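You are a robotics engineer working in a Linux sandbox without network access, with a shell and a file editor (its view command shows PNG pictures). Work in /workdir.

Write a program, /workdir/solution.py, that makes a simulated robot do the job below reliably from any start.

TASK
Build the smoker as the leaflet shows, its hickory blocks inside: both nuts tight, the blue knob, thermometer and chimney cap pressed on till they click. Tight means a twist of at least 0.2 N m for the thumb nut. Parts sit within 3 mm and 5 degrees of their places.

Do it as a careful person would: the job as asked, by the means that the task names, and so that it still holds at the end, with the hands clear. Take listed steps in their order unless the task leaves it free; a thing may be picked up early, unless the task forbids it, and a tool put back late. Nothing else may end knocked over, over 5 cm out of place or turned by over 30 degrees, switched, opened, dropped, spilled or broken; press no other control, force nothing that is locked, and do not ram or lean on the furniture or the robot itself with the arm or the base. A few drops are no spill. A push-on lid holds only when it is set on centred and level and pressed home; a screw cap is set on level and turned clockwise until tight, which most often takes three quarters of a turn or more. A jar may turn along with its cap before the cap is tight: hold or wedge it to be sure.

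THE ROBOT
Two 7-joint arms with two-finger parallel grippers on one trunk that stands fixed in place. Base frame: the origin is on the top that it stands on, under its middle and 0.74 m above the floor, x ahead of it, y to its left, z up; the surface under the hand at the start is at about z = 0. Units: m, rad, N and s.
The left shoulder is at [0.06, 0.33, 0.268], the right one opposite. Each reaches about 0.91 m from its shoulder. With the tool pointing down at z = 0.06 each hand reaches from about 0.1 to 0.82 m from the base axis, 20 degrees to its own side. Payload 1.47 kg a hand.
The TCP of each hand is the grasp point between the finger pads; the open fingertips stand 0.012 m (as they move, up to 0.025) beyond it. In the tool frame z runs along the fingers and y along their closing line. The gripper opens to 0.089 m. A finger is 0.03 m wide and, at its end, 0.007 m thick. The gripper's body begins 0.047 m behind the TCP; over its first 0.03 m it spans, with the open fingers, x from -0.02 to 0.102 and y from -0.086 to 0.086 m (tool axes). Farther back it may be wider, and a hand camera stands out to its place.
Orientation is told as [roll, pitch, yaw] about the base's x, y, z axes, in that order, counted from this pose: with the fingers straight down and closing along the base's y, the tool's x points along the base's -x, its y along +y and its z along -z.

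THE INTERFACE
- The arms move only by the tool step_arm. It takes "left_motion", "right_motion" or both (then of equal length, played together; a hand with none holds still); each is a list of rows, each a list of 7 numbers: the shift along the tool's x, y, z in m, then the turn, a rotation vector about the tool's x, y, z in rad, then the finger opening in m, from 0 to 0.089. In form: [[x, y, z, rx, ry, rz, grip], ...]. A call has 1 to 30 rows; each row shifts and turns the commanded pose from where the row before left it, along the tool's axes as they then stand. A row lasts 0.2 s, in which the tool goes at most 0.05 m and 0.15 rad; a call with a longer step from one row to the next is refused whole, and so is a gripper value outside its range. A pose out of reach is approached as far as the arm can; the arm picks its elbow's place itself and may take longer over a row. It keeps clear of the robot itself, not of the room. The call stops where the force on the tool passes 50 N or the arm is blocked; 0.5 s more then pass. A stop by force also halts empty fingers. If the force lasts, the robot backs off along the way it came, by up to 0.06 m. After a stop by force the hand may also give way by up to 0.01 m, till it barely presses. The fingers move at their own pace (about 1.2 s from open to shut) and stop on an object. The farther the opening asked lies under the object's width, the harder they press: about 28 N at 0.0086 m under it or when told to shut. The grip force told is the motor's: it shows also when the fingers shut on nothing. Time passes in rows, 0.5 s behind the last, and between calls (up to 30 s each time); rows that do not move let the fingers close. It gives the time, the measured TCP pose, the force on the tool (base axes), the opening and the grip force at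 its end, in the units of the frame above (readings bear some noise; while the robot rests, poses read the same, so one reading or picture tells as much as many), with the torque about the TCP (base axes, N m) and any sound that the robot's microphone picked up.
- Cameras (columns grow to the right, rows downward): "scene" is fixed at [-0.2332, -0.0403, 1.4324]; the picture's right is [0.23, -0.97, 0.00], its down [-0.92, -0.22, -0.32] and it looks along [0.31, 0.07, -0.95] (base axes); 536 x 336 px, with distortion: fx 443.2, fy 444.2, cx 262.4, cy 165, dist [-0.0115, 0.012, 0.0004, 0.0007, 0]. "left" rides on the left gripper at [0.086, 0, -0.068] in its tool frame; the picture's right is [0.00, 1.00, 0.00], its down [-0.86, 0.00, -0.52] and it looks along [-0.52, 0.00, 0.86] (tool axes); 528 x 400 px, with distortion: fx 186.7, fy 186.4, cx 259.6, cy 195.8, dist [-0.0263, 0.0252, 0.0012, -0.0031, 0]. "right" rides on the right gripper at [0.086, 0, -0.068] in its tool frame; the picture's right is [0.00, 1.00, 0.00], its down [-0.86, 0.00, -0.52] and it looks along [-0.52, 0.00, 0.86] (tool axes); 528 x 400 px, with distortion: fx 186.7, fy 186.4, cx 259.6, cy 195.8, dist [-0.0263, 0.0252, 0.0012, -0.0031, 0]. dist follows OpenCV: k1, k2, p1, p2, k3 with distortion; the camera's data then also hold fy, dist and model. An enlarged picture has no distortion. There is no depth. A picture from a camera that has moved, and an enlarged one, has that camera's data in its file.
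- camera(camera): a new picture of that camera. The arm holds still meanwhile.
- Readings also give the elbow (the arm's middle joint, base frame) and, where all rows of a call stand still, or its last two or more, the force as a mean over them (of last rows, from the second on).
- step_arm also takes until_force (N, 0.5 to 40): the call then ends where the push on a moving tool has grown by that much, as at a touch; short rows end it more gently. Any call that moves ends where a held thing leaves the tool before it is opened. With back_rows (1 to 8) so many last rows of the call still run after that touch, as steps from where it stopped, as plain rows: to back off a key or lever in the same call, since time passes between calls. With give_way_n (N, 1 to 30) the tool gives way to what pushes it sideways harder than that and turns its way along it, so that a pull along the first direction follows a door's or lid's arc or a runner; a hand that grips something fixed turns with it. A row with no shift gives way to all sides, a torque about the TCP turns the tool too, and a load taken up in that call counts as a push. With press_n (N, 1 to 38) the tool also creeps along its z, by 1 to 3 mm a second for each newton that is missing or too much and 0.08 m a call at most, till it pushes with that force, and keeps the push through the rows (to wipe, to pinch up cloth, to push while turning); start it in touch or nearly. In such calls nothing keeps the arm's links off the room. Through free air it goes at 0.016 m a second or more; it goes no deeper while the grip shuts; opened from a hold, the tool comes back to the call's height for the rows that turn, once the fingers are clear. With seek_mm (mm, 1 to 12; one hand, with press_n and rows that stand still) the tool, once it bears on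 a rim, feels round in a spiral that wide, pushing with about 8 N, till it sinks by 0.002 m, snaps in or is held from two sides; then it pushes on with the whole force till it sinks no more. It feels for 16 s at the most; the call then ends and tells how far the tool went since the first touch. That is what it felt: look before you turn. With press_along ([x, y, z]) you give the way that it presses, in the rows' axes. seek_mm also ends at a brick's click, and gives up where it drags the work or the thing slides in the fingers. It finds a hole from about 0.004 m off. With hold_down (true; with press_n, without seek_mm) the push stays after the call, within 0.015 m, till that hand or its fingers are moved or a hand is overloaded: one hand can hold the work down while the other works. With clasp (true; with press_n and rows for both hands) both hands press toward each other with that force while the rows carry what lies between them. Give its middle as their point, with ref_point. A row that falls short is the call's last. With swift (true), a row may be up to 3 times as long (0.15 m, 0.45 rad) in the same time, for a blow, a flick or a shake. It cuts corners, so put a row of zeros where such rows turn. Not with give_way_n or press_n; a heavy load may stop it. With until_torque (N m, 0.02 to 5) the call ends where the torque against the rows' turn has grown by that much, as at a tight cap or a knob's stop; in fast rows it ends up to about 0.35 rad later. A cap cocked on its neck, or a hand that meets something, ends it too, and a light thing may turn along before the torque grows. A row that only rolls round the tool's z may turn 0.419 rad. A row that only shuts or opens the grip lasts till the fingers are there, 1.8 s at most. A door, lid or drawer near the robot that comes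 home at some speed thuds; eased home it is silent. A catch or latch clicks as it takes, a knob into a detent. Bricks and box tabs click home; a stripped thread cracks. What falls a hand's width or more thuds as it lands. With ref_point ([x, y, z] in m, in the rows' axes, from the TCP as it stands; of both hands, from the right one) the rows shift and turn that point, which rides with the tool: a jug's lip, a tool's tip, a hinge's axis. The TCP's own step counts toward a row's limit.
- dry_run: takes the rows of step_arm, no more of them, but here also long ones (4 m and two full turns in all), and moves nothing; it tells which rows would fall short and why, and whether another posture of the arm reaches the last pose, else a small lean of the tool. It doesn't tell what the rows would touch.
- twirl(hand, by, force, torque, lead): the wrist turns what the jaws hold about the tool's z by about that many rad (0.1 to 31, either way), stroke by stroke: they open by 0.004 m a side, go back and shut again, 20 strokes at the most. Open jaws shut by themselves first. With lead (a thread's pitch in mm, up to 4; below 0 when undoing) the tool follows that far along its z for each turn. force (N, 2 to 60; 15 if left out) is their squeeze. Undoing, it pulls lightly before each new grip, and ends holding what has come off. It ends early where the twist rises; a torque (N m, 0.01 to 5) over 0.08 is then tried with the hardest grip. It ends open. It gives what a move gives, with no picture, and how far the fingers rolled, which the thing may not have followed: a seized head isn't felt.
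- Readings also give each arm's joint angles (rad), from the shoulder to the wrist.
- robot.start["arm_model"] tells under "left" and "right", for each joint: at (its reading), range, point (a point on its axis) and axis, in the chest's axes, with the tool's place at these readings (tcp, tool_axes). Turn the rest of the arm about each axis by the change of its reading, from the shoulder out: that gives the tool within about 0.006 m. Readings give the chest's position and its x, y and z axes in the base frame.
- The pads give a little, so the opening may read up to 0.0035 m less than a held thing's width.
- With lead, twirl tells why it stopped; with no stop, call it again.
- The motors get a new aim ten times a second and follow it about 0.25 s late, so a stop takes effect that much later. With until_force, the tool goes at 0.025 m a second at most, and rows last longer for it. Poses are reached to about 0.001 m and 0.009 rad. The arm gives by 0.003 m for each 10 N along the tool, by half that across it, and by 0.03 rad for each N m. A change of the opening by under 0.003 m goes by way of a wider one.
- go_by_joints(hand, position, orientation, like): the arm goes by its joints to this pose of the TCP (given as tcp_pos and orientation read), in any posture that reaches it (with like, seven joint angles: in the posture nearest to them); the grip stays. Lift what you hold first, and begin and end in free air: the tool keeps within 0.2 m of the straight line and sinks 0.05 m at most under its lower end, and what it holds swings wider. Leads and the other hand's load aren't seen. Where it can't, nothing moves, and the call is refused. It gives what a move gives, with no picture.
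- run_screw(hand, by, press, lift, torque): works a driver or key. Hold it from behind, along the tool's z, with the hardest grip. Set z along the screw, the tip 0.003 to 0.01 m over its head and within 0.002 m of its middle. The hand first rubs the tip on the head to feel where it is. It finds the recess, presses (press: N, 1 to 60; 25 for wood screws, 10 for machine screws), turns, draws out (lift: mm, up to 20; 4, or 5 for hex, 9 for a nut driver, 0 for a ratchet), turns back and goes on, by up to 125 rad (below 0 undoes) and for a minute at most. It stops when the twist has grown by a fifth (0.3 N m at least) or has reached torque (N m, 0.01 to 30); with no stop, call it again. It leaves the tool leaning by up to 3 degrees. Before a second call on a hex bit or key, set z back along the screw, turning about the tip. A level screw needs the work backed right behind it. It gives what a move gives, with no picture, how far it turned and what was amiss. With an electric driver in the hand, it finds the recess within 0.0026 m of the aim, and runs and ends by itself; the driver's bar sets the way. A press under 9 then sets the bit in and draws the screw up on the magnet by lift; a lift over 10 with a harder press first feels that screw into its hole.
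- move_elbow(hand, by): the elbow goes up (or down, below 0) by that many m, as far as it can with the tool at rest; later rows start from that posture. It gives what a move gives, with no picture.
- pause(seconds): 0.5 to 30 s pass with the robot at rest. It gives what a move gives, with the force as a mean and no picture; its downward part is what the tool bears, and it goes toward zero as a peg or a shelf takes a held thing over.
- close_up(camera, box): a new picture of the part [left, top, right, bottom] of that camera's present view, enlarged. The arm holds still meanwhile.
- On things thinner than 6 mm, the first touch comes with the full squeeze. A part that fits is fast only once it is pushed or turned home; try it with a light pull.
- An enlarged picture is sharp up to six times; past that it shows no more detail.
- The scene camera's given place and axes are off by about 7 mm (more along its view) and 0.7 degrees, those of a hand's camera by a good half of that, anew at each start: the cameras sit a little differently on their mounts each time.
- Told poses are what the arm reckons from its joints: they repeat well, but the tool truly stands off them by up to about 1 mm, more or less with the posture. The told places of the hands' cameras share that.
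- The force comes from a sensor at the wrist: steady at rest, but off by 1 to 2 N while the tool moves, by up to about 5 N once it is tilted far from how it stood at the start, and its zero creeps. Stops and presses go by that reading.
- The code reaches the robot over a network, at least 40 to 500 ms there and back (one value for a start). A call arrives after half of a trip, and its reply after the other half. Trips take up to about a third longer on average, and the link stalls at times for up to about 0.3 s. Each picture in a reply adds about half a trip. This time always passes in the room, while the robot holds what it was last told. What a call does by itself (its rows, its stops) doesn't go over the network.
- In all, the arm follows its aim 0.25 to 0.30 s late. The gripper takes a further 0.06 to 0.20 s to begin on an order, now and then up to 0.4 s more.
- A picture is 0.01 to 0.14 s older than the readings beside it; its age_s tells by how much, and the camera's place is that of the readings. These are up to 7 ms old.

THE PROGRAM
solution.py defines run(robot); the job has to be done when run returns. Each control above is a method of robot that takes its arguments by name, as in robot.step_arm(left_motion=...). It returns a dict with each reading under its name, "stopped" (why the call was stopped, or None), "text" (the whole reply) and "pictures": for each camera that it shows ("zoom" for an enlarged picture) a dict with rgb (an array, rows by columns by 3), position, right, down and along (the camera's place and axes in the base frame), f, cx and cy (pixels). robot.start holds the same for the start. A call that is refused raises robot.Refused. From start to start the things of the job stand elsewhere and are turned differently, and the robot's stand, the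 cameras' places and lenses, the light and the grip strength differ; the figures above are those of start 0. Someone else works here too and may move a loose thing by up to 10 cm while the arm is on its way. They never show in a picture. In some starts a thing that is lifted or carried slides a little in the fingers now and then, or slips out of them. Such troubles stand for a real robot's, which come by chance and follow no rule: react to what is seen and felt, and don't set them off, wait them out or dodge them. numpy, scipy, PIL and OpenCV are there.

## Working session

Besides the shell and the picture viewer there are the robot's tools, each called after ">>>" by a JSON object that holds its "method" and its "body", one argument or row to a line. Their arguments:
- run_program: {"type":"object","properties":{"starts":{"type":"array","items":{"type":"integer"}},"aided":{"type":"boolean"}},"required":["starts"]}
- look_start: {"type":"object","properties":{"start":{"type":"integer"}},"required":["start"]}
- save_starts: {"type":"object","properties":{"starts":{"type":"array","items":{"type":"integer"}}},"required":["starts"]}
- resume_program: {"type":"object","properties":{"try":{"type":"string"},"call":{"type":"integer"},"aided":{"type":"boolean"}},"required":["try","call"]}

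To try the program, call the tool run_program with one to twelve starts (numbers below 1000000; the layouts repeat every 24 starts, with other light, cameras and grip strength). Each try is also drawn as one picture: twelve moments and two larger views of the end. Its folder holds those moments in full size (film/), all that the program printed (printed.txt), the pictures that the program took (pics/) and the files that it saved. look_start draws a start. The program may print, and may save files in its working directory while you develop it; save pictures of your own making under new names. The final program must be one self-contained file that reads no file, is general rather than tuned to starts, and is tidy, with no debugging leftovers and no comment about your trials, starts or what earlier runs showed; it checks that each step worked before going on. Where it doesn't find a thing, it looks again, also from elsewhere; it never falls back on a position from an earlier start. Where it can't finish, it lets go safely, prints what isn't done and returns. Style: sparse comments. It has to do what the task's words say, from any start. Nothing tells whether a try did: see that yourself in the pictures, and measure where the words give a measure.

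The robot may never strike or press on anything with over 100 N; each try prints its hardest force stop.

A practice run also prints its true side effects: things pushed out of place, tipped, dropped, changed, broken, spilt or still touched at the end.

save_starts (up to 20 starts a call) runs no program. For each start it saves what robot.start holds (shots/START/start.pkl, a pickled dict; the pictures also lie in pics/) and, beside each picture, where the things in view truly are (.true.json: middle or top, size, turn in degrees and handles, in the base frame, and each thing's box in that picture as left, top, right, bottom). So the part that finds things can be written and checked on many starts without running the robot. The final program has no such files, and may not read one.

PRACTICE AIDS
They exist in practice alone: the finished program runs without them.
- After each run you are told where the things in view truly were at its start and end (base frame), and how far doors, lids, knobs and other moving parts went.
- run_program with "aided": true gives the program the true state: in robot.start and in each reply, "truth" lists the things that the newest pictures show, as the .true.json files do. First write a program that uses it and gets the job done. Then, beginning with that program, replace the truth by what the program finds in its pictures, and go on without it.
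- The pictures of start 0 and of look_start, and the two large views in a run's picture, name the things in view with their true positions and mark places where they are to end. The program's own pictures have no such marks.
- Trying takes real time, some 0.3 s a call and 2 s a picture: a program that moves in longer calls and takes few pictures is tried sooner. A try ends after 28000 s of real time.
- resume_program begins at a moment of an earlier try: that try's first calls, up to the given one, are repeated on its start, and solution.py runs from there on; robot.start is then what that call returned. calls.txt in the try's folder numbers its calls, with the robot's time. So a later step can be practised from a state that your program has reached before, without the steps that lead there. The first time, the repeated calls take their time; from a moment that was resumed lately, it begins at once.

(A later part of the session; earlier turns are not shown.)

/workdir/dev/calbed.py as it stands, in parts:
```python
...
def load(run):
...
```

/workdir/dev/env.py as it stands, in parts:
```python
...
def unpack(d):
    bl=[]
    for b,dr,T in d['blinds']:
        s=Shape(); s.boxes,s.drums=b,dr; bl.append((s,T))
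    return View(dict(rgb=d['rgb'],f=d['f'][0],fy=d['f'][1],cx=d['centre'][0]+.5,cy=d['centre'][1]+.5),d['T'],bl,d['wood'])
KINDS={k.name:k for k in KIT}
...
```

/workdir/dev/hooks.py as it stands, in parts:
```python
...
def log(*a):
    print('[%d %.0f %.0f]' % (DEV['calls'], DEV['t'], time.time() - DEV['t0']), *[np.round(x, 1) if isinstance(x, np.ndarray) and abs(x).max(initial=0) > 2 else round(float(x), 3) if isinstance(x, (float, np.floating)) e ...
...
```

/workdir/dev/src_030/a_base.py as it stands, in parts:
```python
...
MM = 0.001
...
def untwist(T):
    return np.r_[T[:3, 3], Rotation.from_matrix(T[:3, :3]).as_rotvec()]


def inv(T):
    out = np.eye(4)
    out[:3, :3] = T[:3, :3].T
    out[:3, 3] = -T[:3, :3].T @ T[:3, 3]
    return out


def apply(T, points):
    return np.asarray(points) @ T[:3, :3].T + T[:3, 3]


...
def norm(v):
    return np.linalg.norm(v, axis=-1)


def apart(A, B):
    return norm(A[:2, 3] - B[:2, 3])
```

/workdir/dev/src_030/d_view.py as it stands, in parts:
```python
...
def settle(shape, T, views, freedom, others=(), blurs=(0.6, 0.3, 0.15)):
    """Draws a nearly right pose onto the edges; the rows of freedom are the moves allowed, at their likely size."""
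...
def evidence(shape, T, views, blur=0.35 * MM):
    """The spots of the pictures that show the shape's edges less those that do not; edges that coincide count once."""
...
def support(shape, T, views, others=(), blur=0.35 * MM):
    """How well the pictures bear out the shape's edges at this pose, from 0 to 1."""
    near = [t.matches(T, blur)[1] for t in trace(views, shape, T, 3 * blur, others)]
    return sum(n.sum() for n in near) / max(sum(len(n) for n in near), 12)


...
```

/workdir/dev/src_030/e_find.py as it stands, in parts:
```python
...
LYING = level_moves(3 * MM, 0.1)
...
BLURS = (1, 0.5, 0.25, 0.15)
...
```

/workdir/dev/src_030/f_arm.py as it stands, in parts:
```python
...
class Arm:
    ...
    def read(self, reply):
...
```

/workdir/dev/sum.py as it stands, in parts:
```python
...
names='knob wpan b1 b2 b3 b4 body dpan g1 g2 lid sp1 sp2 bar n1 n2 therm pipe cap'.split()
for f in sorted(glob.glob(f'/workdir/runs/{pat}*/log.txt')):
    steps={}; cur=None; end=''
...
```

View /tmp/o1.png

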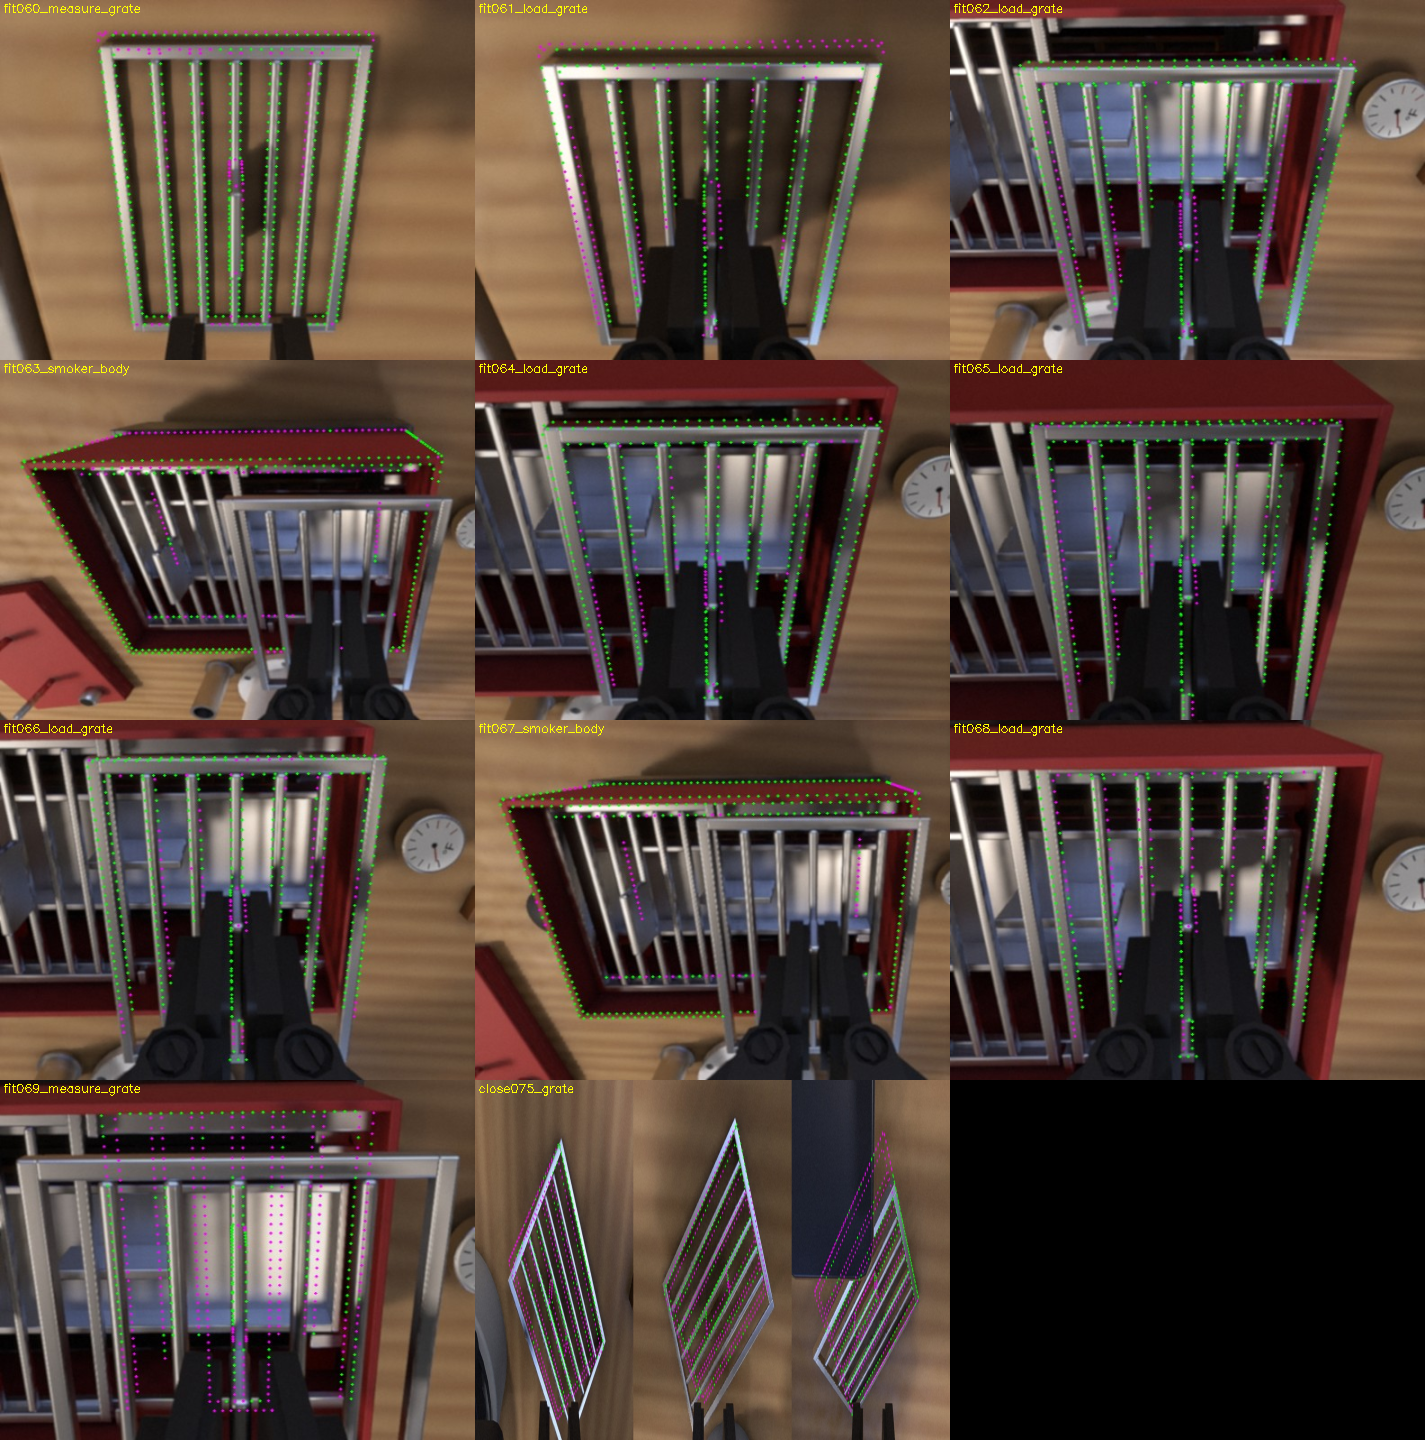

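View /tmp/o2.png

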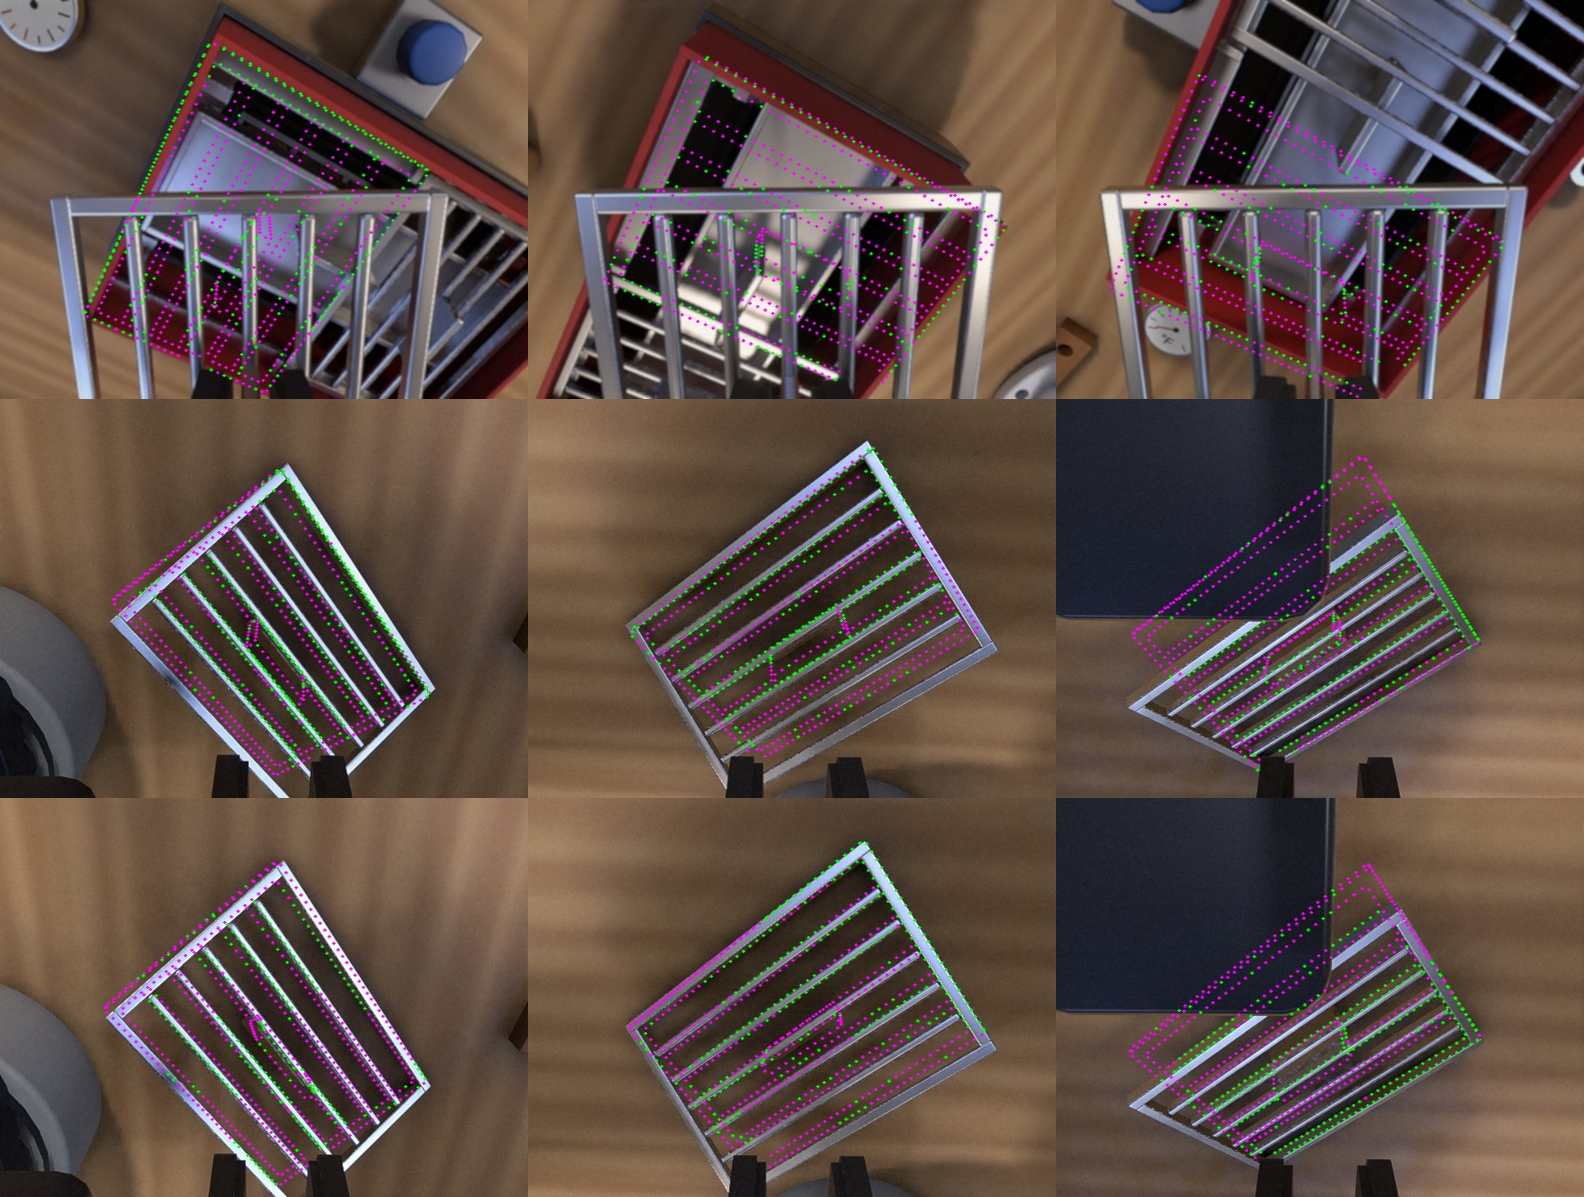

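```bash
cd /workdir && cat dev/env.py; cat dev/loadbed.py; cat > /tmp/t3.py <<'E'
exec(open('/workdir/dev/env.py').read())
for f in sorted(glob.glob('/workdir/runs/0[23][0-9]*/fit*_measure_*.pkl')):
    if int(f.split('/')[3][:3]) not in (21,23,26,30): continue
    d=pickle.load(open(f,'rb')); k=KINDS[d['kind']]; T0,T=d['T0'],d['T']
    if apart(T0,T)<0.0018: continue
    views=[unpack(v) for v in d['views']]
    L=settle(k.shape,T0,views,LYING,blurs=BLURS)
    print(f[14:-4],(untwist(inv(T0)@T)/MM).round(1)[[0,1,5]],'%.2f %.0f'%(support(k.shape,T,views),evidence(k.shape,T,views)),'local',(untwist(inv(T0)@L)/MM).round(1)[[0,1,5]],'%.2f %.0f'%(support(k.shape,L,views),evidence(k.shape,L,views)),'z %.0f'%(T0[2,3]/MM),'<<<' if apart(L,T)>0.001 else '')
E
python3 /tmp/t3.py
```

```text
import glob,sys,pickle,time
from PIL import Image
for _f in sorted(glob.glob('/workdir/src/*.py'))+['/workdir/dev/hooks.py']: exec(compile(open(_f).read(),_f,'exec'))
_g=open('/workdir/dev/geo.py').read()
exec(_g[_g.index('def joint'):])
def unpack(d):
    bl=[]
    for b,dr,T in d['blinds']:
        s=Shape(); s.boxes,s.drums=b,dr; bl.append((s,T))
    return View(dict(rgb=d['rgb'],f=d['f'][0],fy=d['f'][1],cx=d['centre'][0]+.5,cy=d['centre'][1]+.5),d['T'],bl,d['wood'])
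KINDS={k.name:k for k in KIT}
def tile(rows,f='/tmp/o.png'):
    rows=[np.hstack(r) for r in rows if len(r)]; w=max(r.shape[1] for r in rows)
    Image.fromarray(np.vstack([np.pad(r,((0,0),(0,w-r.shape[1]),(0,0))) for r in rows])).save(f)
exec(open('/workdir/dev/env.py').read())
from multiprocessing import Pool
def one(d):
    out=[]; hold=None; first=True
    L=open(d+'log.txt',errors='ignore').read().split('\n')
    for i,l in enumerate(L):
        if 'gripped' in l: first=True
        m=re.search(r'fit\d+_load_\w+',l)
        if not m: continue
        D=pickle.load(open(d+m.group(0)+'.pkl','rb')); k=KINDS[D['kind']]; views=[unpack(v) for v in D['views'][:1]]
        arm=[a for a in D['arms'] if a[3] is not None]
        if not arm: continue
        tool=arm[0][1]
        if first:
            T=settle(k.shape,D['T0'],views,moves_about(tool,D['T0'],level_moves(MM,0.05))*[1,1,1,0,0,1]*k.telling,blurs=BLURS)
            hold=inv(tool)@T; first=False; e0=evidence(k.shape,T,views); s0=support(k.shape,T,views); continue
        th=Thing(k,tool@hold); t0=time.time(); T=slipped(th,tool@pose(z=0.012),views)
        mv=norm(apply(T,k.shape.points)-apply(th.T,k.shape.points)).max()
        pads=tool@pose(z=0.012); x=untwist(inv(pads)@T@inv(th.T)@pads)/MM
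        nxt=[q for q in L[i+1:i+4] if 'touch' in q]; z=nxt[0].split('[')[2].split()[2] if nxt else '-'
        e1,e2=evidence(k.shape,th.T,views),evidence(k.shape,T,views)
        out.append(dict(run=d.split('/')[-2],name=m.group(0),x=x,mv=mv,e=(e0,e1,e2),s=(s0,support(k.shape,th.T,views),support(k.shape,T,views)),z=z,old=(D['T'][2,3]-th.T[2,3])/MM,t=time.time()-t0))
        if mv>1.5*MM and e2-e1>0.25*e2+2: hold=inv(tool)@T
    return out
R=sum(Pool(2).map(one,sorted(glob.glob('/workdir/runs/019*/')+glob.glob('/workdir/runs/021*/')),1),[])
pickle.dump(R,open('/tmp/load.pkl','wb')); print(len(R),np.mean([r['t'] for r in R]))
021_start65/fit023_measure_block [-0.9  1.8 12.3] 0.41 8 local [-0.3  0.8 21.2] 0.41 7 z 18 <<<
021_start66/fit012_measure_wood_pan [-1.   2.6 -7.9] 0.73 110 local [ -1.    0.1 -13.4] 0.68 97 z 14 <<<
021_start66/fit024_measure_block [ 2.6  1.  -7.5] 0.74 42 local [ 2.6  1.  -7.8] 0.75 42 z 18 
021_start66/fit025_measure_block [  0.8  -2.5 -36.6] 0.67 25 local [  0.8  -0.9 -36.8] 0.68 25 z 0 <<<
021_start66/fit033_measure_block [ 0.7  1.7 12.4] 0.68 37 local [ 0.7  1.7 12.5] 0.68 37 z 0 
021_start66/fit039_measure_body [ 7.7 -7.5 -9.5] 0.35 18 local [-0.4 -0.4 -8.5] 0.21 -23 z 0 <<<
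021_start67/fit084_measure_bar [1.9 0.9 6. ] 0.79 59 local [1.9 0.9 5.3] 0.79 58 z 142 
021_start68/fit007_measure_wood_pan [ 1.5 -1.2  3.1] 0.82 143 local [ 1.5 -1.2  3.1] 0.82 143 z -0 
021_start68/fit023_measure_block [  0.6  -1.8 -18.8] 0.74 40 local [  0.6  -1.8 -18.8] 0.74 40 z 0 
021_start68/fit053_measure_grate [-0.  -2.5  0.8] 0.74 196 local [-0.   0.7  0.8] 0.73 187 z 90 <<<
021_start68/fit060_measure_grate [ 0.1 -3.   0.2] 0.75 190 local [0.2 1.2 0.4] 0.78 205 z 90 <<<
021_start68/fit078_measure_bar [-0.1 -2.3 -1.2] 0.76 63 local [-0.1 -2.3 -1.2] 0.76 63 z 0 
021_start68/fit096_measure_thermometer [ 0.2 -1.9 -0. ] 0.77 35 local [ 0.1 -1.9  0. ] 0.77 35 z -0 
021_start71/fit057_measure_drip_pan [-1.9  0.5 -1.2] 0.60 61 local [ 0.1  0.5 -2.1] 0.61 65 z 59 <<<
021_start71/fit084_measure_spacer [1.8 2.4 0. ] 0.88 25 local [ 1.8  2.4 -0. ] 0.88 25 z 122 
021_start71/fit098_measure_nut [-1.9  0.2 -0. ] 0.80 33 local [-1.9  0.2  0. ] 0.80 33 z 0 
021_start71/fit102_measure_nut [ 2.  -0.9  0. ] 0.84 36 local [ 2.  -0.9  0. ] 0.84 36 z 154 
021_start72/fit003_measure_knob [ 1.9  2.4 -0. ] 0.76 26 local [1.9 2.4 0. ] 0.76 26 z 0 
021_start72/fit030_measure_block [-2.9 -0.9 18.1] 0.65 33 local [-2.9 -0.9 18.6] 0.65 33 z 0 
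021_start72/fit050_measure_grate [  0.3   1.9 -10.6] 0.70 184 local [  0.3   1.9 -10.6] 0.70 184 z 0 
021_start72/fit062_measure_grate [-0.4 -2.9 -0.5] 0.78 217 local [-0.4 -0.4  0.1] 0.78 208 z 90 <<<
021_start74/fit060_measure_grate [-0.3  2.   0.9] 0.77 211 local [-0.3  0.4  0.9] 0.75 192 z 90 <<<
021_start74/fit095_measure_nut [1.1 1.5 0. ] 0.80 34 local [ 1.1  1.5 -0. ] 0.80 34 z 154 
021_start74/fit101_measure_pipe [7.4 5.8 0. ] 0.03 -39 local [1.1 0.  0. ] 0.01 -41 z 0 <<<
021_start75/fit055_measure_grate [ 1.8 -0.4 -3.2] 0.61 145 local [-0.8 -0.4 -0.7] 0.53 107 z -0 <<<
021_start75/fit096_measure_nut [-0.4 -2.1 -0. ] 0.76 32 local [-0.4 -2.1  0. ] 0.76 32 z 154 
021_start75/fit106_measure_pipe [ 0.6 -1.7 -0. ] 0.78 75 local [ 0.6 -1.7  0. ] 0.78 75 z 0 
021_start76/fit031_measure_block [  1.9  -0.6 -17.5] 0.74 42 local [  1.9  -0.6 -17. ] 0.74 42 z -0 
021_start76/fit082_measure_spacer [ 0.6  2.8 -0. ] 0.81 23 local [ 0.5  1.6 -0. ] 0.45 8 z 121 <<<
021_start76/fit093_measure_nut [ 3.3 -1.5 -0. ] 0.82 34 local [ 1.  -1.2  0. ] 0.44 5 z 153 <<<
023_start100/fit050_measure_grate [-0.7  1.7 -0.7] 0.59 132 local [-0.6  1.7 -0.8] 0.59 131 z 0 
023_start90/fit016_measure_wood_pan [ 0.1 -1.8  1.4] 0.83 135 local [  0.1  -0.8 -18.9] 0.60 76 z 14 
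023_start90/fit036_measure_block [-1.8 -0.4 11.8] 0.74 41 local [-1.8 -0.4 10.8] 0.74 42 z 18 
023_start90/fit040_measure_block [ 0.9  1.9 -7.9] 0.71 37 local [ 0.9  1.9 -7.9] 0.71 37 z 0 
023_start90/fit100_measure_bar [ 1.1 -1.5 -3.2] 0.72 52 local [ 1.1 -1.5 -3.2] 0.72 52 z 142 
023_start93/fit022_measure_block [-2.2 -0.6 -4. ] 0.78 37 local [-2.2 -0.6 -4. ] 0.78 37 z 18 
023_start93/fit028_measure_block [-2.6  0.3 -3.3] 0.83 38 local [-2.6  0.3 -3.3] 0.83 38 z 18 
023_start93/fit055_measure_grate [-0.9  2.1 -2.4] 0.70 182 local [-0.9  0.7 -3.1] 0.72 181 z 90 <<<
023_start95/fit011_measure_wood_pan [ 1.6 -1.1 -1.6] 0.79 126 local [ 1.6 -1.1 -1.6] 0.79 126 z 14 
023_start95/fit047_measure_drip_pan [-2.6 -0.7 -1.8] 0.63 68 local [-0.1 -0.7 -2.2] 0.64 67 z 58 <<<
023_start95/fit085_measure_spacer [-3.6  0.1  0. ] 0.86 25 local [ 0.1 -0.1  0. ] 0.42 4 z 122 <<<
023_start97/fit040_measure_body [0.5 3.1 2.3] 0.72 110 local [0.5 3.1 2.3] 0.72 110 z 40 
023_start97/fit055_measure_grate [-0.3 -2.6  4.1] 0.71 174 local [-0.3  1.   4.2] 0.74 188 z 90 <<<
023_start97/fit070_measure_spacer [-2.3  0.8  0. ] 0.80 26 local [-2.3  0.8  0. ] 0.80 26 z 0 
023_start99/fit022_measure_block [ 1.7 -0.6  6.7] 0.70 37 local [ 1.7 -0.6  7. ] 0.70 37 z 0 
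023_start99/fit052_measure_grate [-0.6 -2.3  3. ] 0.74 184 local [-0.6  0.9  2.9] 0.73 183 z 90 <<<
023_start99/fit060_measure_grate [ 0.1 -2.   4.4] 0.76 195 local [0.1 1.2 4.5] 0.78 203 z 90 <<<
026_start102/fit008_measure_wood_pan [-1.8 -0.8  6.2] 0.82 142 local [-1.8 -0.8  6.2] 0.82 142 z 0 
026_start102/fit019_measure_block [ 3.7 -1.5 19.7] 0.62 34 local [ 3.7 -1.5 19.9] 0.62 33 z 0 
026_start102/fit027_measure_block [ 2.5 -0.4 46. ] 0.69 36 local [ 2.5 -0.5 42.6] 0.69 36 z 0 
026_start102/fit059_measure_grate [ 0.3 -2.8 -0.1] 0.55 120 local [ 0.3 -0.6 -1.9] 0.60 132 z 0 <<<
026_start102/fit095_measure_nut [2.3 1.2 0. ] 0.80 32 local [2.3 1.2 0. ] 0.80 32 z 0 
026_start102/fit099_measure_nut [2.2 0.8 0. ] 0.83 33 local [2.2 0.8 0. ] 0.83 33 z 0 
026_start102/fit103_measure_nut [2.2 0.8 0. ] 0.79 31 local [2.2 0.8 0. ] 0.79 31 z 0 
026_start114/fit022_measure_block [-1.9 -0.6 -6.6] 0.74 41 local [-1.9 -0.6 -6.5] 0.74 41 z 0 
026_start114/fit023_measure_block [1.7 0.7 5.3] 0.65 32 local [ 1.4  0.6 16.8] 0.65 31 z 0 
026_start79/fit007_measure_wood_pan [-2.9  0.5  0.8] 0.74 122 local [-0.4  0.5  0.9] 0.84 147 z 0 <<<
026_start83/fit032_measure_block [ 0.1 -2.3  9.7] 0.68 37 local [ 0.1 -2.3  9.9] 0.68 37 z 0 
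026_start85/fit001_measure_knob [-0.   3.5  0. ] 0.73 25 local [-0.   3.5  0. ] 0.73 24 z 0 
026_start85/fit012_measure_block [-0.1 -3.6  6.1] 0.69 38 local [-0.  -3.6  8.5] 0.68 37 z 0 
026_start85/fit017_measure_block [  2.   -0.3 -12. ] 0.72 38 local [  0.3  -0.1 -24.8] 0.72 39 z 18 <<<
026_start85/fit028_measure_block [ -2.3  -1.2 -15. ] 0.74 41 local [ -2.3  -1.2 -15.1] 0.74 41 z 0 
026_start85/fit039_measure_body [-0.8  2.5 -0.4] 0.58 82 local [-0.7  0.1  1.4] 0.60 87 z 40 <<<
026_start85/fit053_measure_grate [ 0.1 -2.  -0.5] 0.74 183 local [ 0.1  1.6 -1. ] 0.76 194 z 90 <<<
026_start85/fit055_measure_grate [ 2.  -0.4 -2.5] 0.62 145 local [ 2.  -0.4 -2.5] 0.62 145 z 0 
026_start85/fit062_measure_lid [ 2.2 -0.6 -7.4] 0.75 123 local [ 2.2 -0.6 -7.4] 0.75 123 z 0 
026_start85/fit074_measure_spacer [ 2.8 -1.5  0. ] 0.81 28 local [ 2.8 -1.5  0. ] 0.81 28 z 0 
026_start85/fit080_measure_spacer [-0.3 -2.1  0. ] 0.81 28 local [-0.3 -2.1  0. ] 0.81 28 z 0 
026_start85/fit085_measure_bar [-2.8 -2.4  5. ] 0.81 57 local [-2.8 -2.3  5.4] 0.80 57 z 0 
026_start85/fit094_measure_nut [ 0.9 -2.1  0. ] 0.79 33 local [ 0.9 -2.1  0. ] 0.79 33 z 0 
026_start85/fit098_measure_nut [0.2 2.  0. ] 0.82 35 local [0.2 2.  0. ] 0.82 35 z 0 
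026_start85/fit102_measure_thermometer [ 0.2 -2.   0. ] 0.84 41 local [ 0.2 -2.   0. ] 0.84 41 z 0 
026_start85/fit112_measure_cap [ 1.  -2.3  0. ] 0.84 41 local [ 1.  -2.3  0. ] 0.84 41 z 0 
026_start87/fit028_measure_block [ 1.9  0.8 22.9] 0.66 24 local [ 1.9  0.8 21.9] 0.66 24 z 18 
026_start87/fit053_measure_grate [0.3 4.6 4.2] 0.74 205 local [0.3 0.7 4.2] 0.78 226 z 0 <<<
026_start87/fit069_measure_grate [1.3 1.8 7.8] 0.78 210 local [1.3 0.8 8. ] 0.76 199 z 90 <<<
026_start88/fit017_measure_block [ -4.2   0.4 -27.6] 0.68 36 local [-0.1  0.5 16.8] 0.31 1 z 0 <<<
026_start88/fit040_measure_drip_pan [-2.7 -0.4 -5.3] 0.70 97 local [ 0.2 -0.4 -5.5] 0.75 105 z 0 <<<
026_start98/fit066_measure_grate [ 0.8 -1.9 -0.4] 0.80 213 local [ 0.8  0.4 -0.1] 0.80 215 z 90 <<<
030_start121/fit022_measure_block [-1.3 -1.3 -2.8] 0.67 36 local [-1.3 -1.3 -2.8] 0.67 36 z 0 
030_start121/fit067_measure_spacer [-0.  -3.8  0. ] 0.85 29 local [0.6 0.8 0. ] 0.22 -5 z 0 <<<
030_start123/fit012_measure_block [ 1.8 -0.9  7.5] 0.71 39 local [ 1.8 -0.9  7.4] 0.71 39 z 0 
030_start123/fit017_measure_block [0.9 1.6 8.4] 0.71 34 local [0.9 1.6 8.4] 0.71 34 z 0 
030_start123/fit020_measure_block [ 1.8  2.1 -1.2] 0.71 40 local [ 1.8  2.1 -0.8] 0.71 40 z 0 
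030_start123/fit025_measure_block [ 2.9 -1.9  3. ] 0.67 34 local [ 2.9 -1.9  2.5] 0.67 34 z 0 
030_start123/fit030_measure_block [ 1.6  3.1 -3.1] 0.70 27 local [ 1.6  3.1 -2.9] 0.70 27 z 0 
030_start123/fit033_measure_block [-0.2 -3.1  7.5] 0.66 35 local [-0.2 -3.1  7.7] 0.66 35 z 0 
030_start123/fit058_measure_grate [-0.3 -2.8 -0. ] 0.74 184 local [-0.3  0.2  0. ] 0.74 188 z 90 <<<
030_start123/fit065_measure_grate [-0.  -2.7  0.8] 0.75 192 local [-0.   0.6  1. ] 0.76 202 z 90 <<<
030_start123/fit085_measure_bar [2.2 0.4 6. ] 0.81 69 local [2.2 0.4 6. ] 0.81 69 z 0 
030_start124/fit036_measure_body [-10.7  -7.4 -38.9] 0.11 -58 local [0.4 0.3 9.7] 0.10 -65 z 0 <<<
030_start124/fit058_measure_grate [ 0.1 -2.7  0.3] 0.76 195 local [0.1 0.7 0.4] 0.77 202 z 90 <<<
030_start126/fit020_measure_block [ 1.8 -0.9 16.3] 0.74 41 local [ 1.8 -0.9 16.2] 0.74 41 z 0 
030_start126/fit051_measure_drip_pan [ 2.9 -0.  -0.9] 0.70 87 local [-0.2 -0.  -0.9] 0.74 102 z 58 <<<
030_start126/fit060_measure_grate [ 0.5 -3.4  5.3] 0.68 189 local [0.5 0.3 4.9] 0.74 205 z 0 <<<
030_start126/fit069_measure_grate [-0.3 -2.9 -2. ] 0.34 7 local [ 0.6  1.5 -7.9] 0.35 5 z 90 <<<
030_start133/fit012_measure_block [  0.7  -2.  -14.8] 0.69 37 local [  0.6  -2.  -16.1] 0.69 37 z 0 
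030_start133/fit053_measure_grate [ 0.2 -2.6 -1.6] 0.75 204 local [ 0.2  1.5 -1.4] 0.79 225 z 90 <<<
030_start135/fit048_measure_grate [-1.7  5.  -7.5] 0.70 182 local [-1.8  0.4 -7.2] 0.76 216 z 0 <<<
030_start135/fit111_measure_cap [-0.7  1.7  0. ] 0.92 39 local [-0.7  1.7  0. ] 0.92 39 z 0 
030_start137/fit027_measure_block [ 0.3  2.  -8.3] 0.69 27 local [ 0.3  2.  -8.3] 0.68 26 z 0 
030_start137/fit030_measure_block [ 1.  -1.9  2.3] 0.66 35 local [ 1.  -1.9  2.4] 0.66 35 z 0 
030_start138/fit012_measure_block [-2.4 -0.8  3.9] 0.70 35 local [-2.4 -0.8  3.9] 0.70 35 z 0 
030_start138/fit056_measure_grate [-0.4 -2.6  1.1] 0.76 195 local [-0.4  0.7  1.2] 0.76 199 z 90 <<<
030_start141/fit126_measure_cap [-2.5 -8.2  0. ] 0.04 -18 local [-0.2 -0.5  0. ] 0.03 -19 z 0 <<<
030_start143/fit045_measure_drip_pan [ 2.2 -0.2  2.2] 0.61 63 local [ 2.2 -0.2  2. ] 0.61 63 z 58 
```

```bash
cd /workdir && cat > /tmp/t3.py <<'E'
exec(open('/workdir/dev/env.py').read())
for f in sorted(glob.glob('/workdir/runs/0[23][0-9]*/fit*_load_*.pkl')):
    if int(f.split('/')[3][:3]) not in (23,26,30): continue
    d=pickle.load(open(f,'rb')); k=KINDS[d['kind']]; T0,T=d['T0'],d['T']
    mv=norm(apply(T,k.shape.points)-apply(T0,k.shape.points)).max()
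    if mv<0.0022: continue
    views=[unpack(v) for v in d['views']]
    L=open(os.path.dirname(f)+'/log.txt').read().split('\n'); i=[j for j,l in enumerate(L) if os.path.basename(f)[:-4] in l][0]
    nxt=[q for q in L[i+1:i+4] if 'touch' in q]; z=nxt[0].split('[')[2].split()[2] if nxt else '-'
    pz=L[i-1].split('[')[2].split()[2] if 'touch' in L[i-1] else '-'
    e0,e1=evidence(k.shape,T0,views),evidence(k.shape,T,views)
    print(f[14:-4].replace('_load',''),(untwist(inv(T0)@T)/MM).round(1),'%.0f %.0f %.2f'%(e0,e1,e0/e1),'SLID' if 'SLID' in L[i-1] else '', 'prev',pz,'next',z)
E
python3 /tmp/t3.py | sed 's/  */ /g'
```

```text
023_start89/fit024_block [ -1.3 -0. 0.9 0.1 -29.2 -0.2] -3 34 -0.08 SLID prev - next 1.5
023_start89/fit046_body [-0. 1.8 1.6 9.9 -0. -0.1] 51 59 0.85 prev -0. next -
023_start89/fit051_drip_pan [-0. 0. 1.5 -0. 10. 0.1] 16 66 0.24 SLID prev - next 1.3
023_start89/fit053_drip_pan [ 1.1 0. -5.1 0. -4.6 -0. ] 3 40 0.09 SLID prev - next -
023_start89/fit072_lid [-0. 0.7 2.6 7.3 0. -0. ] 52 84 0.62 prev - next -1.42
023_start89/fit089_bar [-2.7 0. 2.3 -0. 14.7 0.1] 18 40 0.45 SLID prev - next 15.5
023_start89/fit091_bar [-1.9 0. 2.5 -0.1 42.1 0.2] 5 27 0.20 SLID prev - next 3.9
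023_start89/fit092_bar [ 0. -0. 4.9 0.2 -77.2 -0.7] -1 24 -0.05 SLID prev - next 7.5
023_start89/fit093_bar [-0.8 -0. 1.7 -0.1 38.5 0.4] 12 22 0.54 SLID prev - next 34.8
023_start89/fit096_bar [ -1.1 -0. 3.6 0.1 -28.1 -0.4] 3 21 0.12 SLID prev - next -
023_start89/fit103_bar [-3.3 0. 7. 0. -1.8 -0. ] -9 22 -0.41 SLID prev - next -
023_start89/fit119_nut [ -0.8 0. 1.1 0.2 -57.7 0. ] 10 25 0.40 SLID prev - next 8.1
023_start89/fit122_thermometer [ 2.1 -0. -1.4 0. 3.8 0. ] 27 40 0.67 prev - next 6.1
023_start90/fit008_knob [ 2.3 -0. -1.3 0. -37.5 -0. ] 18 26 0.71 prev - next -0.
023_start90/fit023_block [ 0.9 -0. -1.1 0.3 -105.4 -1.7] 5 40 0.12 SLID prev - next 0.5
023_start90/fit039_block [ -0. -4.2 2.1 -23.1 0.3 0. ] 6 20 0.32 SLID prev - next 2.3
023_start90/fit074_grate [-0. -0.7 1.9 -6.5 0. 0. ] 107 107 1.00 prev - next -0.46
023_start90/fit111_thermometer [ 2.8 -0. -2.5 -0. -13.9 -0. ] 20 25 0.80 prev - next 6.2
023_start93/fit053_grate [ 0. -0.3 2.2 -15. 0. 0. ] 48 80 0.59 SLID prev - next 2.2
023_start93/fit080_spacer [ -0.8 -0. -2.1 0. -27.9 -0. ] -3 22 -0.11 SLID prev - next 31.8
023_start93/fit094_nut [ 0. 0. 2.2 0. -1. -0. ] -4 28 -0.13 SLID prev - next 8.
023_start95/fit010_wood_pan [-1.2 0. 2.2 0. 10.4 -0. ] 27 68 0.39 SLID prev - next -
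023_start95/fit046_drip_pan [ 0.5 -0. -1.5 -0.1 -12.5 0. ] 3 38 0.07 SLID prev - next -
023_start95/fit054_grate [-0. 2.1 -0.6 -8. -0.1 0. ] 67 76 0.87 prev -0.5 next -
023_start95/fit081_spacer [ 2.5 -0. -4.7 0. -13.9 0. ] 3 14 0.24 SLID prev - next 42.7
023_start95/fit082_spacer [ -1.8 0. 2.9 -0. -30.9 0. ] 17 23 0.73 prev - next 42.7
023_start95/fit084_spacer [ -1.4 0. 2.8 0. -50.6 -0. ] 17 23 0.75 prev 42.7 next -3.4
023_start95/fit091_bar [ -0.1 0. -0.9 -0.5 -52.6 -0. ] -3 16 -0.21 prev 25.1 next -
023_start97/fit031_block [-2.4 -0. 0.9 -0.9 57.7 -0.1] 11 39 0.28 SLID prev - next 1.8
023_start97/fit039_body [ 0. -2.6 -2.5 -10.6 -0. -0.1] 12 30 0.40 SLID prev - next -
023_start97/fit046_drip_pan [ 0.4 0. 1.9 0. -5.6 0. ] 14 47 0.31 SLID prev - next -
023_start97/fit051_grate [ 0. -0.5 1.8 8.1 0. -0. ] 73 142 0.52 SLID prev - next 6.5
023_start97/fit061_grate [-0. 2.4 1.4 25.7 0.2 -0. ] 66 107 0.62 prev -0. next -
023_start97/fit072_spacer [ 2.8 -0. -0.5 -0. -7. 0.2] 14 17 0.83 prev - next 0.6
023_start99/fit051_grate [-0. 1.3 1.9 16.9 0.1 0. ] 71 100 0.71 prev 0.1 next -
023_start99/fit058_grate [ -0. -1.3 2. -19.7 -0.1 -0. ] 91 103 0.88 prev 19.9 next 0.6
023_start99/fit100_thermometer [ 2. -0. -0.9 -0. -3.7 0. ] 26 39 0.67 prev - next 7.7
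023_start99/fit102_thermometer [ 2.2 0. -1. -0. 36.7 -0. ] 19 41 0.46 SLID prev - next -0.1
026_start102/fit005_knob [ 1.8 0. -1.1 0.2 -36.3 0. ] 25 30 0.83 prev - next -0.09
026_start79/fit004_knob [ 1.4 0. -1.9 -0.1 22.2 0. ] 24 27 0.89 prev - next -0.
026_start79/fit009_wood_pan [ 2.7 0. -0.2 0. -5.6 0. ] 83 140 0.59 SLID prev - next -0.19
026_start79/fit059_grate [-0. 1.6 1.1 32.7 -0. 0. ] 104 129 0.81 prev 0. next -
026_start79/fit096_thermometer [ 2.2 0. -1.7 0. -11.1 -0. ] 31 35 0.87 prev - next 6.
026_start83/fit042_body [ 0. -1.2 -1.8 -5.2 0. -0. ] 40 48 0.82 prev 1.1 next -
026_start83/fit047_drip_pan [ -0.4 -0. 1.4 0. -13. 0. ] 54 76 0.71 prev - next -0.6
026_start85/fit045_drip_pan [ -2.1 -0. 0.2 0. -12.8 -0. ] 59 65 0.90 prev -0.4 next -
026_start85/fit059_grate [ 0. 1.8 1.3 19.7 -0.1 -0. ] 80 115 0.70 prev 0.1 next -
026_start85/fit064_lid [ 0.2 16.3 -16.2 440.6 -2.6 -0.9] -25 1 -23.65 prev - next -
026_start85/fit104_thermometer [ 2.4 -0. -1.5 -0. -10.9 0. ] 30 36 0.82 prev - next 6.8
026_start85/fit106_thermometer [ 1.9 -0. -1.3 -0. -2.6 0. ] 28 37 0.75 prev 6.8 next 2.
026_start87/fit025_block [-1.1 -0. 1.5 -0.1 37.8 0.1] 18 38 0.48 SLID prev - next 10.9
026_start87/fit039_body [ -0. -1.2 2.7 -31.2 0.2 0. ] 31 56 0.56 SLID prev - next 3.6
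026_start87/fit041_body [ 0. 2. -2.8 34.3 -0.2 -0. ] 18 58 0.32 SLID prev - next 0.8
026_start87/fit050_drip_pan [ 0.1 0. 1.3 -0. -12.3 0. ] 49 66 0.75 prev -0.6 next -
026_start87/fit055_grate [ 0. -0.1 2.1 31.2 0.3 0. ] 73 90 0.81 prev - next 19.7
026_start87/fit057_grate [ 0. -0.2 2.1 33.4 0.3 0. ] 73 96 0.76 prev 19.7 next -2.6
026_start87/fit058_grate [ 0.1 -9.9 5.8 -390.3 -3.7 -0. ] 28 101 0.27 SLID prev - next -
026_start87/fit059_grate [-0. 1.3 1.1 44. 0.4 0. ] 77 90 0.86 prev - next -
026_start88/fit041_drip_pan [ 2.2 0.2 0. -0. -0. -0.8] 37 82 0.45 prev - next -0.4
026_start88/fit097_thermometer [ 2.9 -0. -2.1 -0.1 -37.9 -0. ] 29 34 0.86 prev - next 5.5
030_start121/fit003_knob [ 1.2 0. -2. -0. 52.3 0. ] 23 31 0.74 prev - next 0.7
030_start123/fit027_block [ -1.3 0. 1.2 -0.6 -36.4 -0.1] 18 37 0.48 SLID prev - next 1.5
030_start126/fit003_knob [ 1.8 0. -1.3 0.1 -40.1 -0. ] 24 31 0.79 prev - next 0.
030_start126/fit062_grate [ 0. 3.2 -0.1 -20.3 0.2 -0. ] 86 102 0.84 prev - next 19.3
030_start126/fit064_grate [ 0. 3. 0.2 -25.4 0.3 -0. ] 80 108 0.74 prev 19.3 next 7.9
030_start126/fit065_grate [ 0.1 5.8 1.9 168.3 -1.7 0. ] 42 113 0.37 SLID prev - next -0.3
030_start133/fit035_body [ 0.7 1.1 0. 0. 0. -9.1] 7 59 0.12 prev - next 0.9
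030_start135/fit053_grate [ -0. -9.7 6.3 -394.1 0.2 -0.8] 18 124 0.15 SLID prev - next -
030_start135/fit054_grate [ 0. 1.7 -0.4 22.5 -0. 0. ] 114 121 0.94 prev - next -
030_start138/fit053_grate [ 0. -0.2 1.4 16.2 0. -0. ] 113 142 0.79 prev - next -0.4
030_start138/fit055_grate [ 0. 0.2 1.6 12.7 0. -0. ] 83 109 0.76 prev -0.4 next -
030_start138/fit099_thermometer [ 2.1 0. -1.1 0. -7.1 0. ] 27 38 0.70 prev - next 5.7
030_start141/fit020_block [ 0.1 -0. -2.3 -0.1 -9.5 -0. ] 7 49 0.14 SLID prev - next 0.3
030_start141/fit053_grate [-0. -1.9 1.9 19.6 -0. 0. ] 71 103 0.69 prev 0.1 next -
030_start141/fit060_grate [ 0. 1.3 1.4 21.9 0. -0. ] 75 106 0.71 prev 0. next -
030_start141/fit094_spacer [ -1.8 -0. -2.6 0. -13.3 0. ] -3 23 -0.15 SLID prev - next 0.8
030_start143/fit003_knob [ 1.5 -0. -4.2 0.5 113.8 -0. ] 24 26 0.92 prev - next 0.02
030_start143/fit037_body [ 0. -1. -1.9 -1.3 -0. -0. ] 39 68 0.58 SLID prev - next -
030_start143/fit044_drip_pan [-3.2 -0. 1.4 -0. 1.5 -0. ] 30 56 0.54 SLID prev - next -
030_start143/fit080_bar [-0.6 0. 1.7 -0. 22.2 -0.1] 46 55 0.85 prev - next 11.9
```

```bash
cd /workdir && dev/lg 030_start137 11 13 | cut -c1-220 | head -20; echo; dev/lg 030_start141 11 13 | cut -c1-260
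```

```text
 STEP 11
 PLAN spacer [0.195, -0.164] left lean -10 w 0.018 direct 1.301 2.229
 fit070_measure_spacer [ 0.59 -0.13 0. 0. 0. 0. ] sup 0.833 col 0.123
 gripped 0.0 [0.3 0.1 0.1]
 TROUBLE the fingers missed the spacer [] [ 197.1 -166.9 31.5]
 search bar 1.41 thermometer 1.30 spacer 1.61 | rest | missing []
 PLAN spacer [0.135, -0.135] left lean 0 w 0.018 direct 1.645 2.184
 fit072_measure_spacer [1.02 0.04 0. 0. 0. 0. ] sup 0.836 col 0.058
 gripped 18.0 [ 0.2 -0.1 0.4]
 fit073_load_spacer [ 0.34 -1.18 0. -0. -0. 0. ] sup 0.881 y -0.288
 fit074_load_spacer [ 0.2 0. -0.2 0. -3.4 -0. ] sup 0.855 y -0.288
 fit075_smoker_lid [-1.2 1.1 0. 0. 0. 3.3] sup 0.635 0.635 [ 240.6 -18.1 -1516. ]
 touch 5 [-0.4 -0.1 45.6 -1. 2. -4.2] [ 0.2 -0.3 -0.3] [': F']
 fit076_load_spacer [ 0.4 0. -0. 0.1 -28.8 -0. ] sup 0.873 y -0.288
 seek [-0.6 1.3 -3.9 4. -3. -9.1] [-0.1 0.1 1.1] ['the left tool went since the first touch: [-0.001, -0.0001, -0.0043]']
 touch 5 [-0. -0. -3.9 0. 0.1 16. ] [-0.6 0.8 2.9] []
 fit077_measure_spacer [ 1.38 -0.01 0. 0. 0. 0. ] sup 0.849 col 0.001
 STEP 12
 PLAN spacer [0.054, 0.151] right lean -10 w 0.018 direct 1.361 2.234
 fit078_measure_spacer [ 0.72 -0.28 0. 0. 0. 0. ] sup 0.783 col 0.776

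 STEP 11
 PLAN spacer [0.157, 0.248] left lean -20 w 0.018 direct 1.581 2.276
 fit069_measure_spacer [-0.01 -0.54 0. 0. 0. 0. ] sup 0.799 col 0.073
 gripped 16.8 [0. 0.4 0.3]
 fit070_load_spacer [ 0.44 -0.98 0.16 0. -0. -0. ] sup 0.866 y -0.254
 fit071_load_spacer [ 0.2 -0. -0. -0. -6.8 0. ] sup 0.861 y -0.254
 fit072_smoker_lid [ 0.3 0.6 0. 0. 0. -4.5] sup 0.656 0.656 [ 317.9 338.1 -1616.2]
 touch 5 [-0.5 -0.2 32.6 0. -0. 4.4] [-0.3 -0.1 1.3] [': F']
 fit073_load_spacer [ 0.1 -0. -0. -0. -5.7 -0. ] sup 0.852 y -0.254
 seek [ 1.6 -1.3 0.6 0.9 -5. 4.7] [-0.2 -0.2 1.1] ['the left tool went since the first touch: [-0.0023, 0.0007, -0.0319]', ': it sank and bears again,
 touch 5 [-0.15 -0.07 0.59 0. 1. -0. ] [0. 0.2 0.9] [': F']
 fit074_measure_spacer [-0.23 -0.03 0. 0. 0. 0. ] sup 0.832 col 1.628
 STEP 12
 PLAN spacer [0.537, 0.429] left lean 0 w 0.018 direct 0.268 2.184
 fit075_measure_spacer [-0.02 0.26 0. 0. 0. 0. ] sup 0.85 col 0.846
 gripped 18.0 [0. 0. 0.6]
 fit076_load_spacer [ 0.71 -0.49 -0. 0. -0. -0. ] sup 0.822 y -0.341
 TROUBLE the spacer slipped out of the fingers [] [536.7 428.7 109. ]
 search cap 1.66 | rest | missing ['spacer']
 fallen 0.77 (538 385 9) 90 | 0.64 (651 606 9) 90 | 0.64 (587 581 9) 90 | 0.57 (647 605 9) 90 | 0.56 (651 596 9) 90 | 0.48 (679 605 9) 90
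 CLOSE close078_spacer [534.1 382.5 8.1] tilt 89.636 sup 0.749 hue 0.003 3 [(90, 66), (90, 66), (90, 66), (90, 66)]
 PLAN spacer [0.528, 0.391] left lean 40 w 0.018 RELAY 9.535 0.039
 fit079_measure_spacer [ 0. -0. 0.3 0. -7.9 0. ] sup 0.767 col 0.006
 TROUBLE the left arm was stopped: : the force on the tool changed by as much as was asked; the commanded pose now lies on the row's line, as far alon
 search cap 1.69 | rest | missing ['spacer']
 fallen 0.86 (538 385 9) 90 | 0.65 (678 614 9) 90 | 0.58 (678 602 9) 90 | 0.54 (653 616 9) 90 | 0.52 (654 606 9) 90 | 0.50 (653 157 9) 90
 CLOSE close081_spacer [534.3 382.9 8.4] tilt 90.074 sup 0.723 hue 0.001 3 [(90, 55), (90, 55), (90, 55), (90, 55)]
 PLAN spacer [0.529, 0.391] left lean 0 w 0.018 RELAY 6.656 0.263
 fit082_measure_spacer [ 0.1 -0. -0. 0. -9. -0. ] sup 0.799 col 0.025
 gripped 16.5 [0.2 0.1 0.5]
 fit083_load_spacer [ 0.43 0. -0.53 0. -0.51 0. ] sup 0.87 y -0.3
 fit084_load_spacer [ 0. 0.2 0.3 -7.3 -0. -0. ] sup 0.901 y -0.3
 touch 5 [ 0.5 0.7 0.5 -1. 1.2 2.5] [-0.4 0.8 1. ] [': F']
 search cap 1.66 nut 1.50 nut 1.25 | rest | missing ['spacer']
 fallen 1.12 (450 413 9) 90 | 0.81 (655 596 9) 90 | 0.80 (654 606 9) 90 | 0.78 (675 600 9) 90 | 0.56 (451 419 10) 0 | 0.44 (456 408 10) 0
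 CLOSE close086_spacer [453.1 413. 8.5] tilt 89.745 sup 0.773 hue 0.013 3 [(90, 64), (90, 64), (3, 3), (3, -2), (90, 64), (90, 64)]
 PLAN spacer [0.453, 0.423] left lean -32 w 0.018 RELAY 1.699 0.264
 fit087_measure_spacer [ 0.1 -0. 0.17 -0. -0.03 -0. ] sup 0.768 col 0.196
 gripped 16.5 [-0.1 0.5 0.7]
 fit088_load_spacer [ 0.2 0.3 -0.5 0. -6.2 -0. ] sup 0.861 y -0.396
 fit089_load_spacer [-0. 0.3 0.8 2.9 -0. 0. ] sup 0.911 y -0.396
 touch 5 [-0.08 0.65 1.31 -0.99 1.26 -0.07] [0. 0.9 1.5] [': F']
 search nut 1.50 nut 1.17 | rest cap 1.64 | missing ['spacer']
 fallen 1.43 (452 427 10) 0 | 0.80 (655 597 9) 90 | 0.79 (655 608 9) 90 | 0.79 (451 428 9) 90 | 0.75 (675 602 9) 90 | 0.64 (655 588 9) 90
 CLOSE close091_spacer [452.1 427.6 9.9] tilt 0.426 sup 0.681 hue 0.023 3 [(0, 66), (0, 66), (88, -14), (90, -14), (92, -14), (96, -10)]
 PLAN spacer [0.452, 0.427] left lean 0 w 0.018 RELAY 0.054 0.016
 fit092_measure_spacer [ 0.06 -0.07 0. 0. 0. 0. ] sup 0.769 col 0.658
 gripped 16.5 [0. 0.3 0.5]
 fit093_load_spacer [ 0.44 -0.16 0. -0. -0. 0. ] sup 0.911 y -0.339
 SLID [ -1.8 -0. -2.6 0. -13.3 0. ] 23.893 -3.395 23.389
 fit094_load_spacer [ -1.8 -0. -2.6 0. -13.3 0. ] sup 0.883 y -0.354
 touch 5 [-0.3 -0.5 0.8 3. -4.3 -0.6] [0. 0.1 0.8] [': F']
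 PLAN spacer [0.303, 0.033] right lean 10 w 0.018 direct 0.011 2.234
 fit095_measure_spacer [ 0.7 -0.13 0. 0. 0. 0. ] sup 0.8 col 0.427
 gripped 17.7 [ 0.2 -0.1 0.7]
 fit096_load_spacer [ 0.75 0.45 -0.13 0. 0. 0. ] sup 0.848 y -0.294
 fit097_load_spacer [-0.09 0. 0.12 -0. -0.26 0. ] sup 0.831 y -0.294
 fit098_smoker_lid [-1.1 -1.8 0. 0. 0. 5.8] sup 0.684 0.695 [ 316.1 339.2 -1610.4]
 touch 5 [-0.2 0.3 45. 4. 2. -4.9] [-0.2 0. -0.4] [': F']
 fit099_load_spacer [ -0.1 0. 0.7 -0.1 -25. -0. ] sup 0.836 y -0.294
 seek [ 0.5 0.2 0.2 3. 14. 4.2] [ 0. -0.2 1.1] ['the right tool went since the first touch: [-0.0007, -0.0014, -0.0448]', ': it sank and bears again, 
 touch 5 [-0.19 -0.06 0.22 0. 0. 0. ] [-0.3 -0.2 0.9] [': F']
 fit100_measure_spacer [-0.32 -0.02 0. 0. 0. 0. ] sup 0.826 col 0.005
 STEP 13
```

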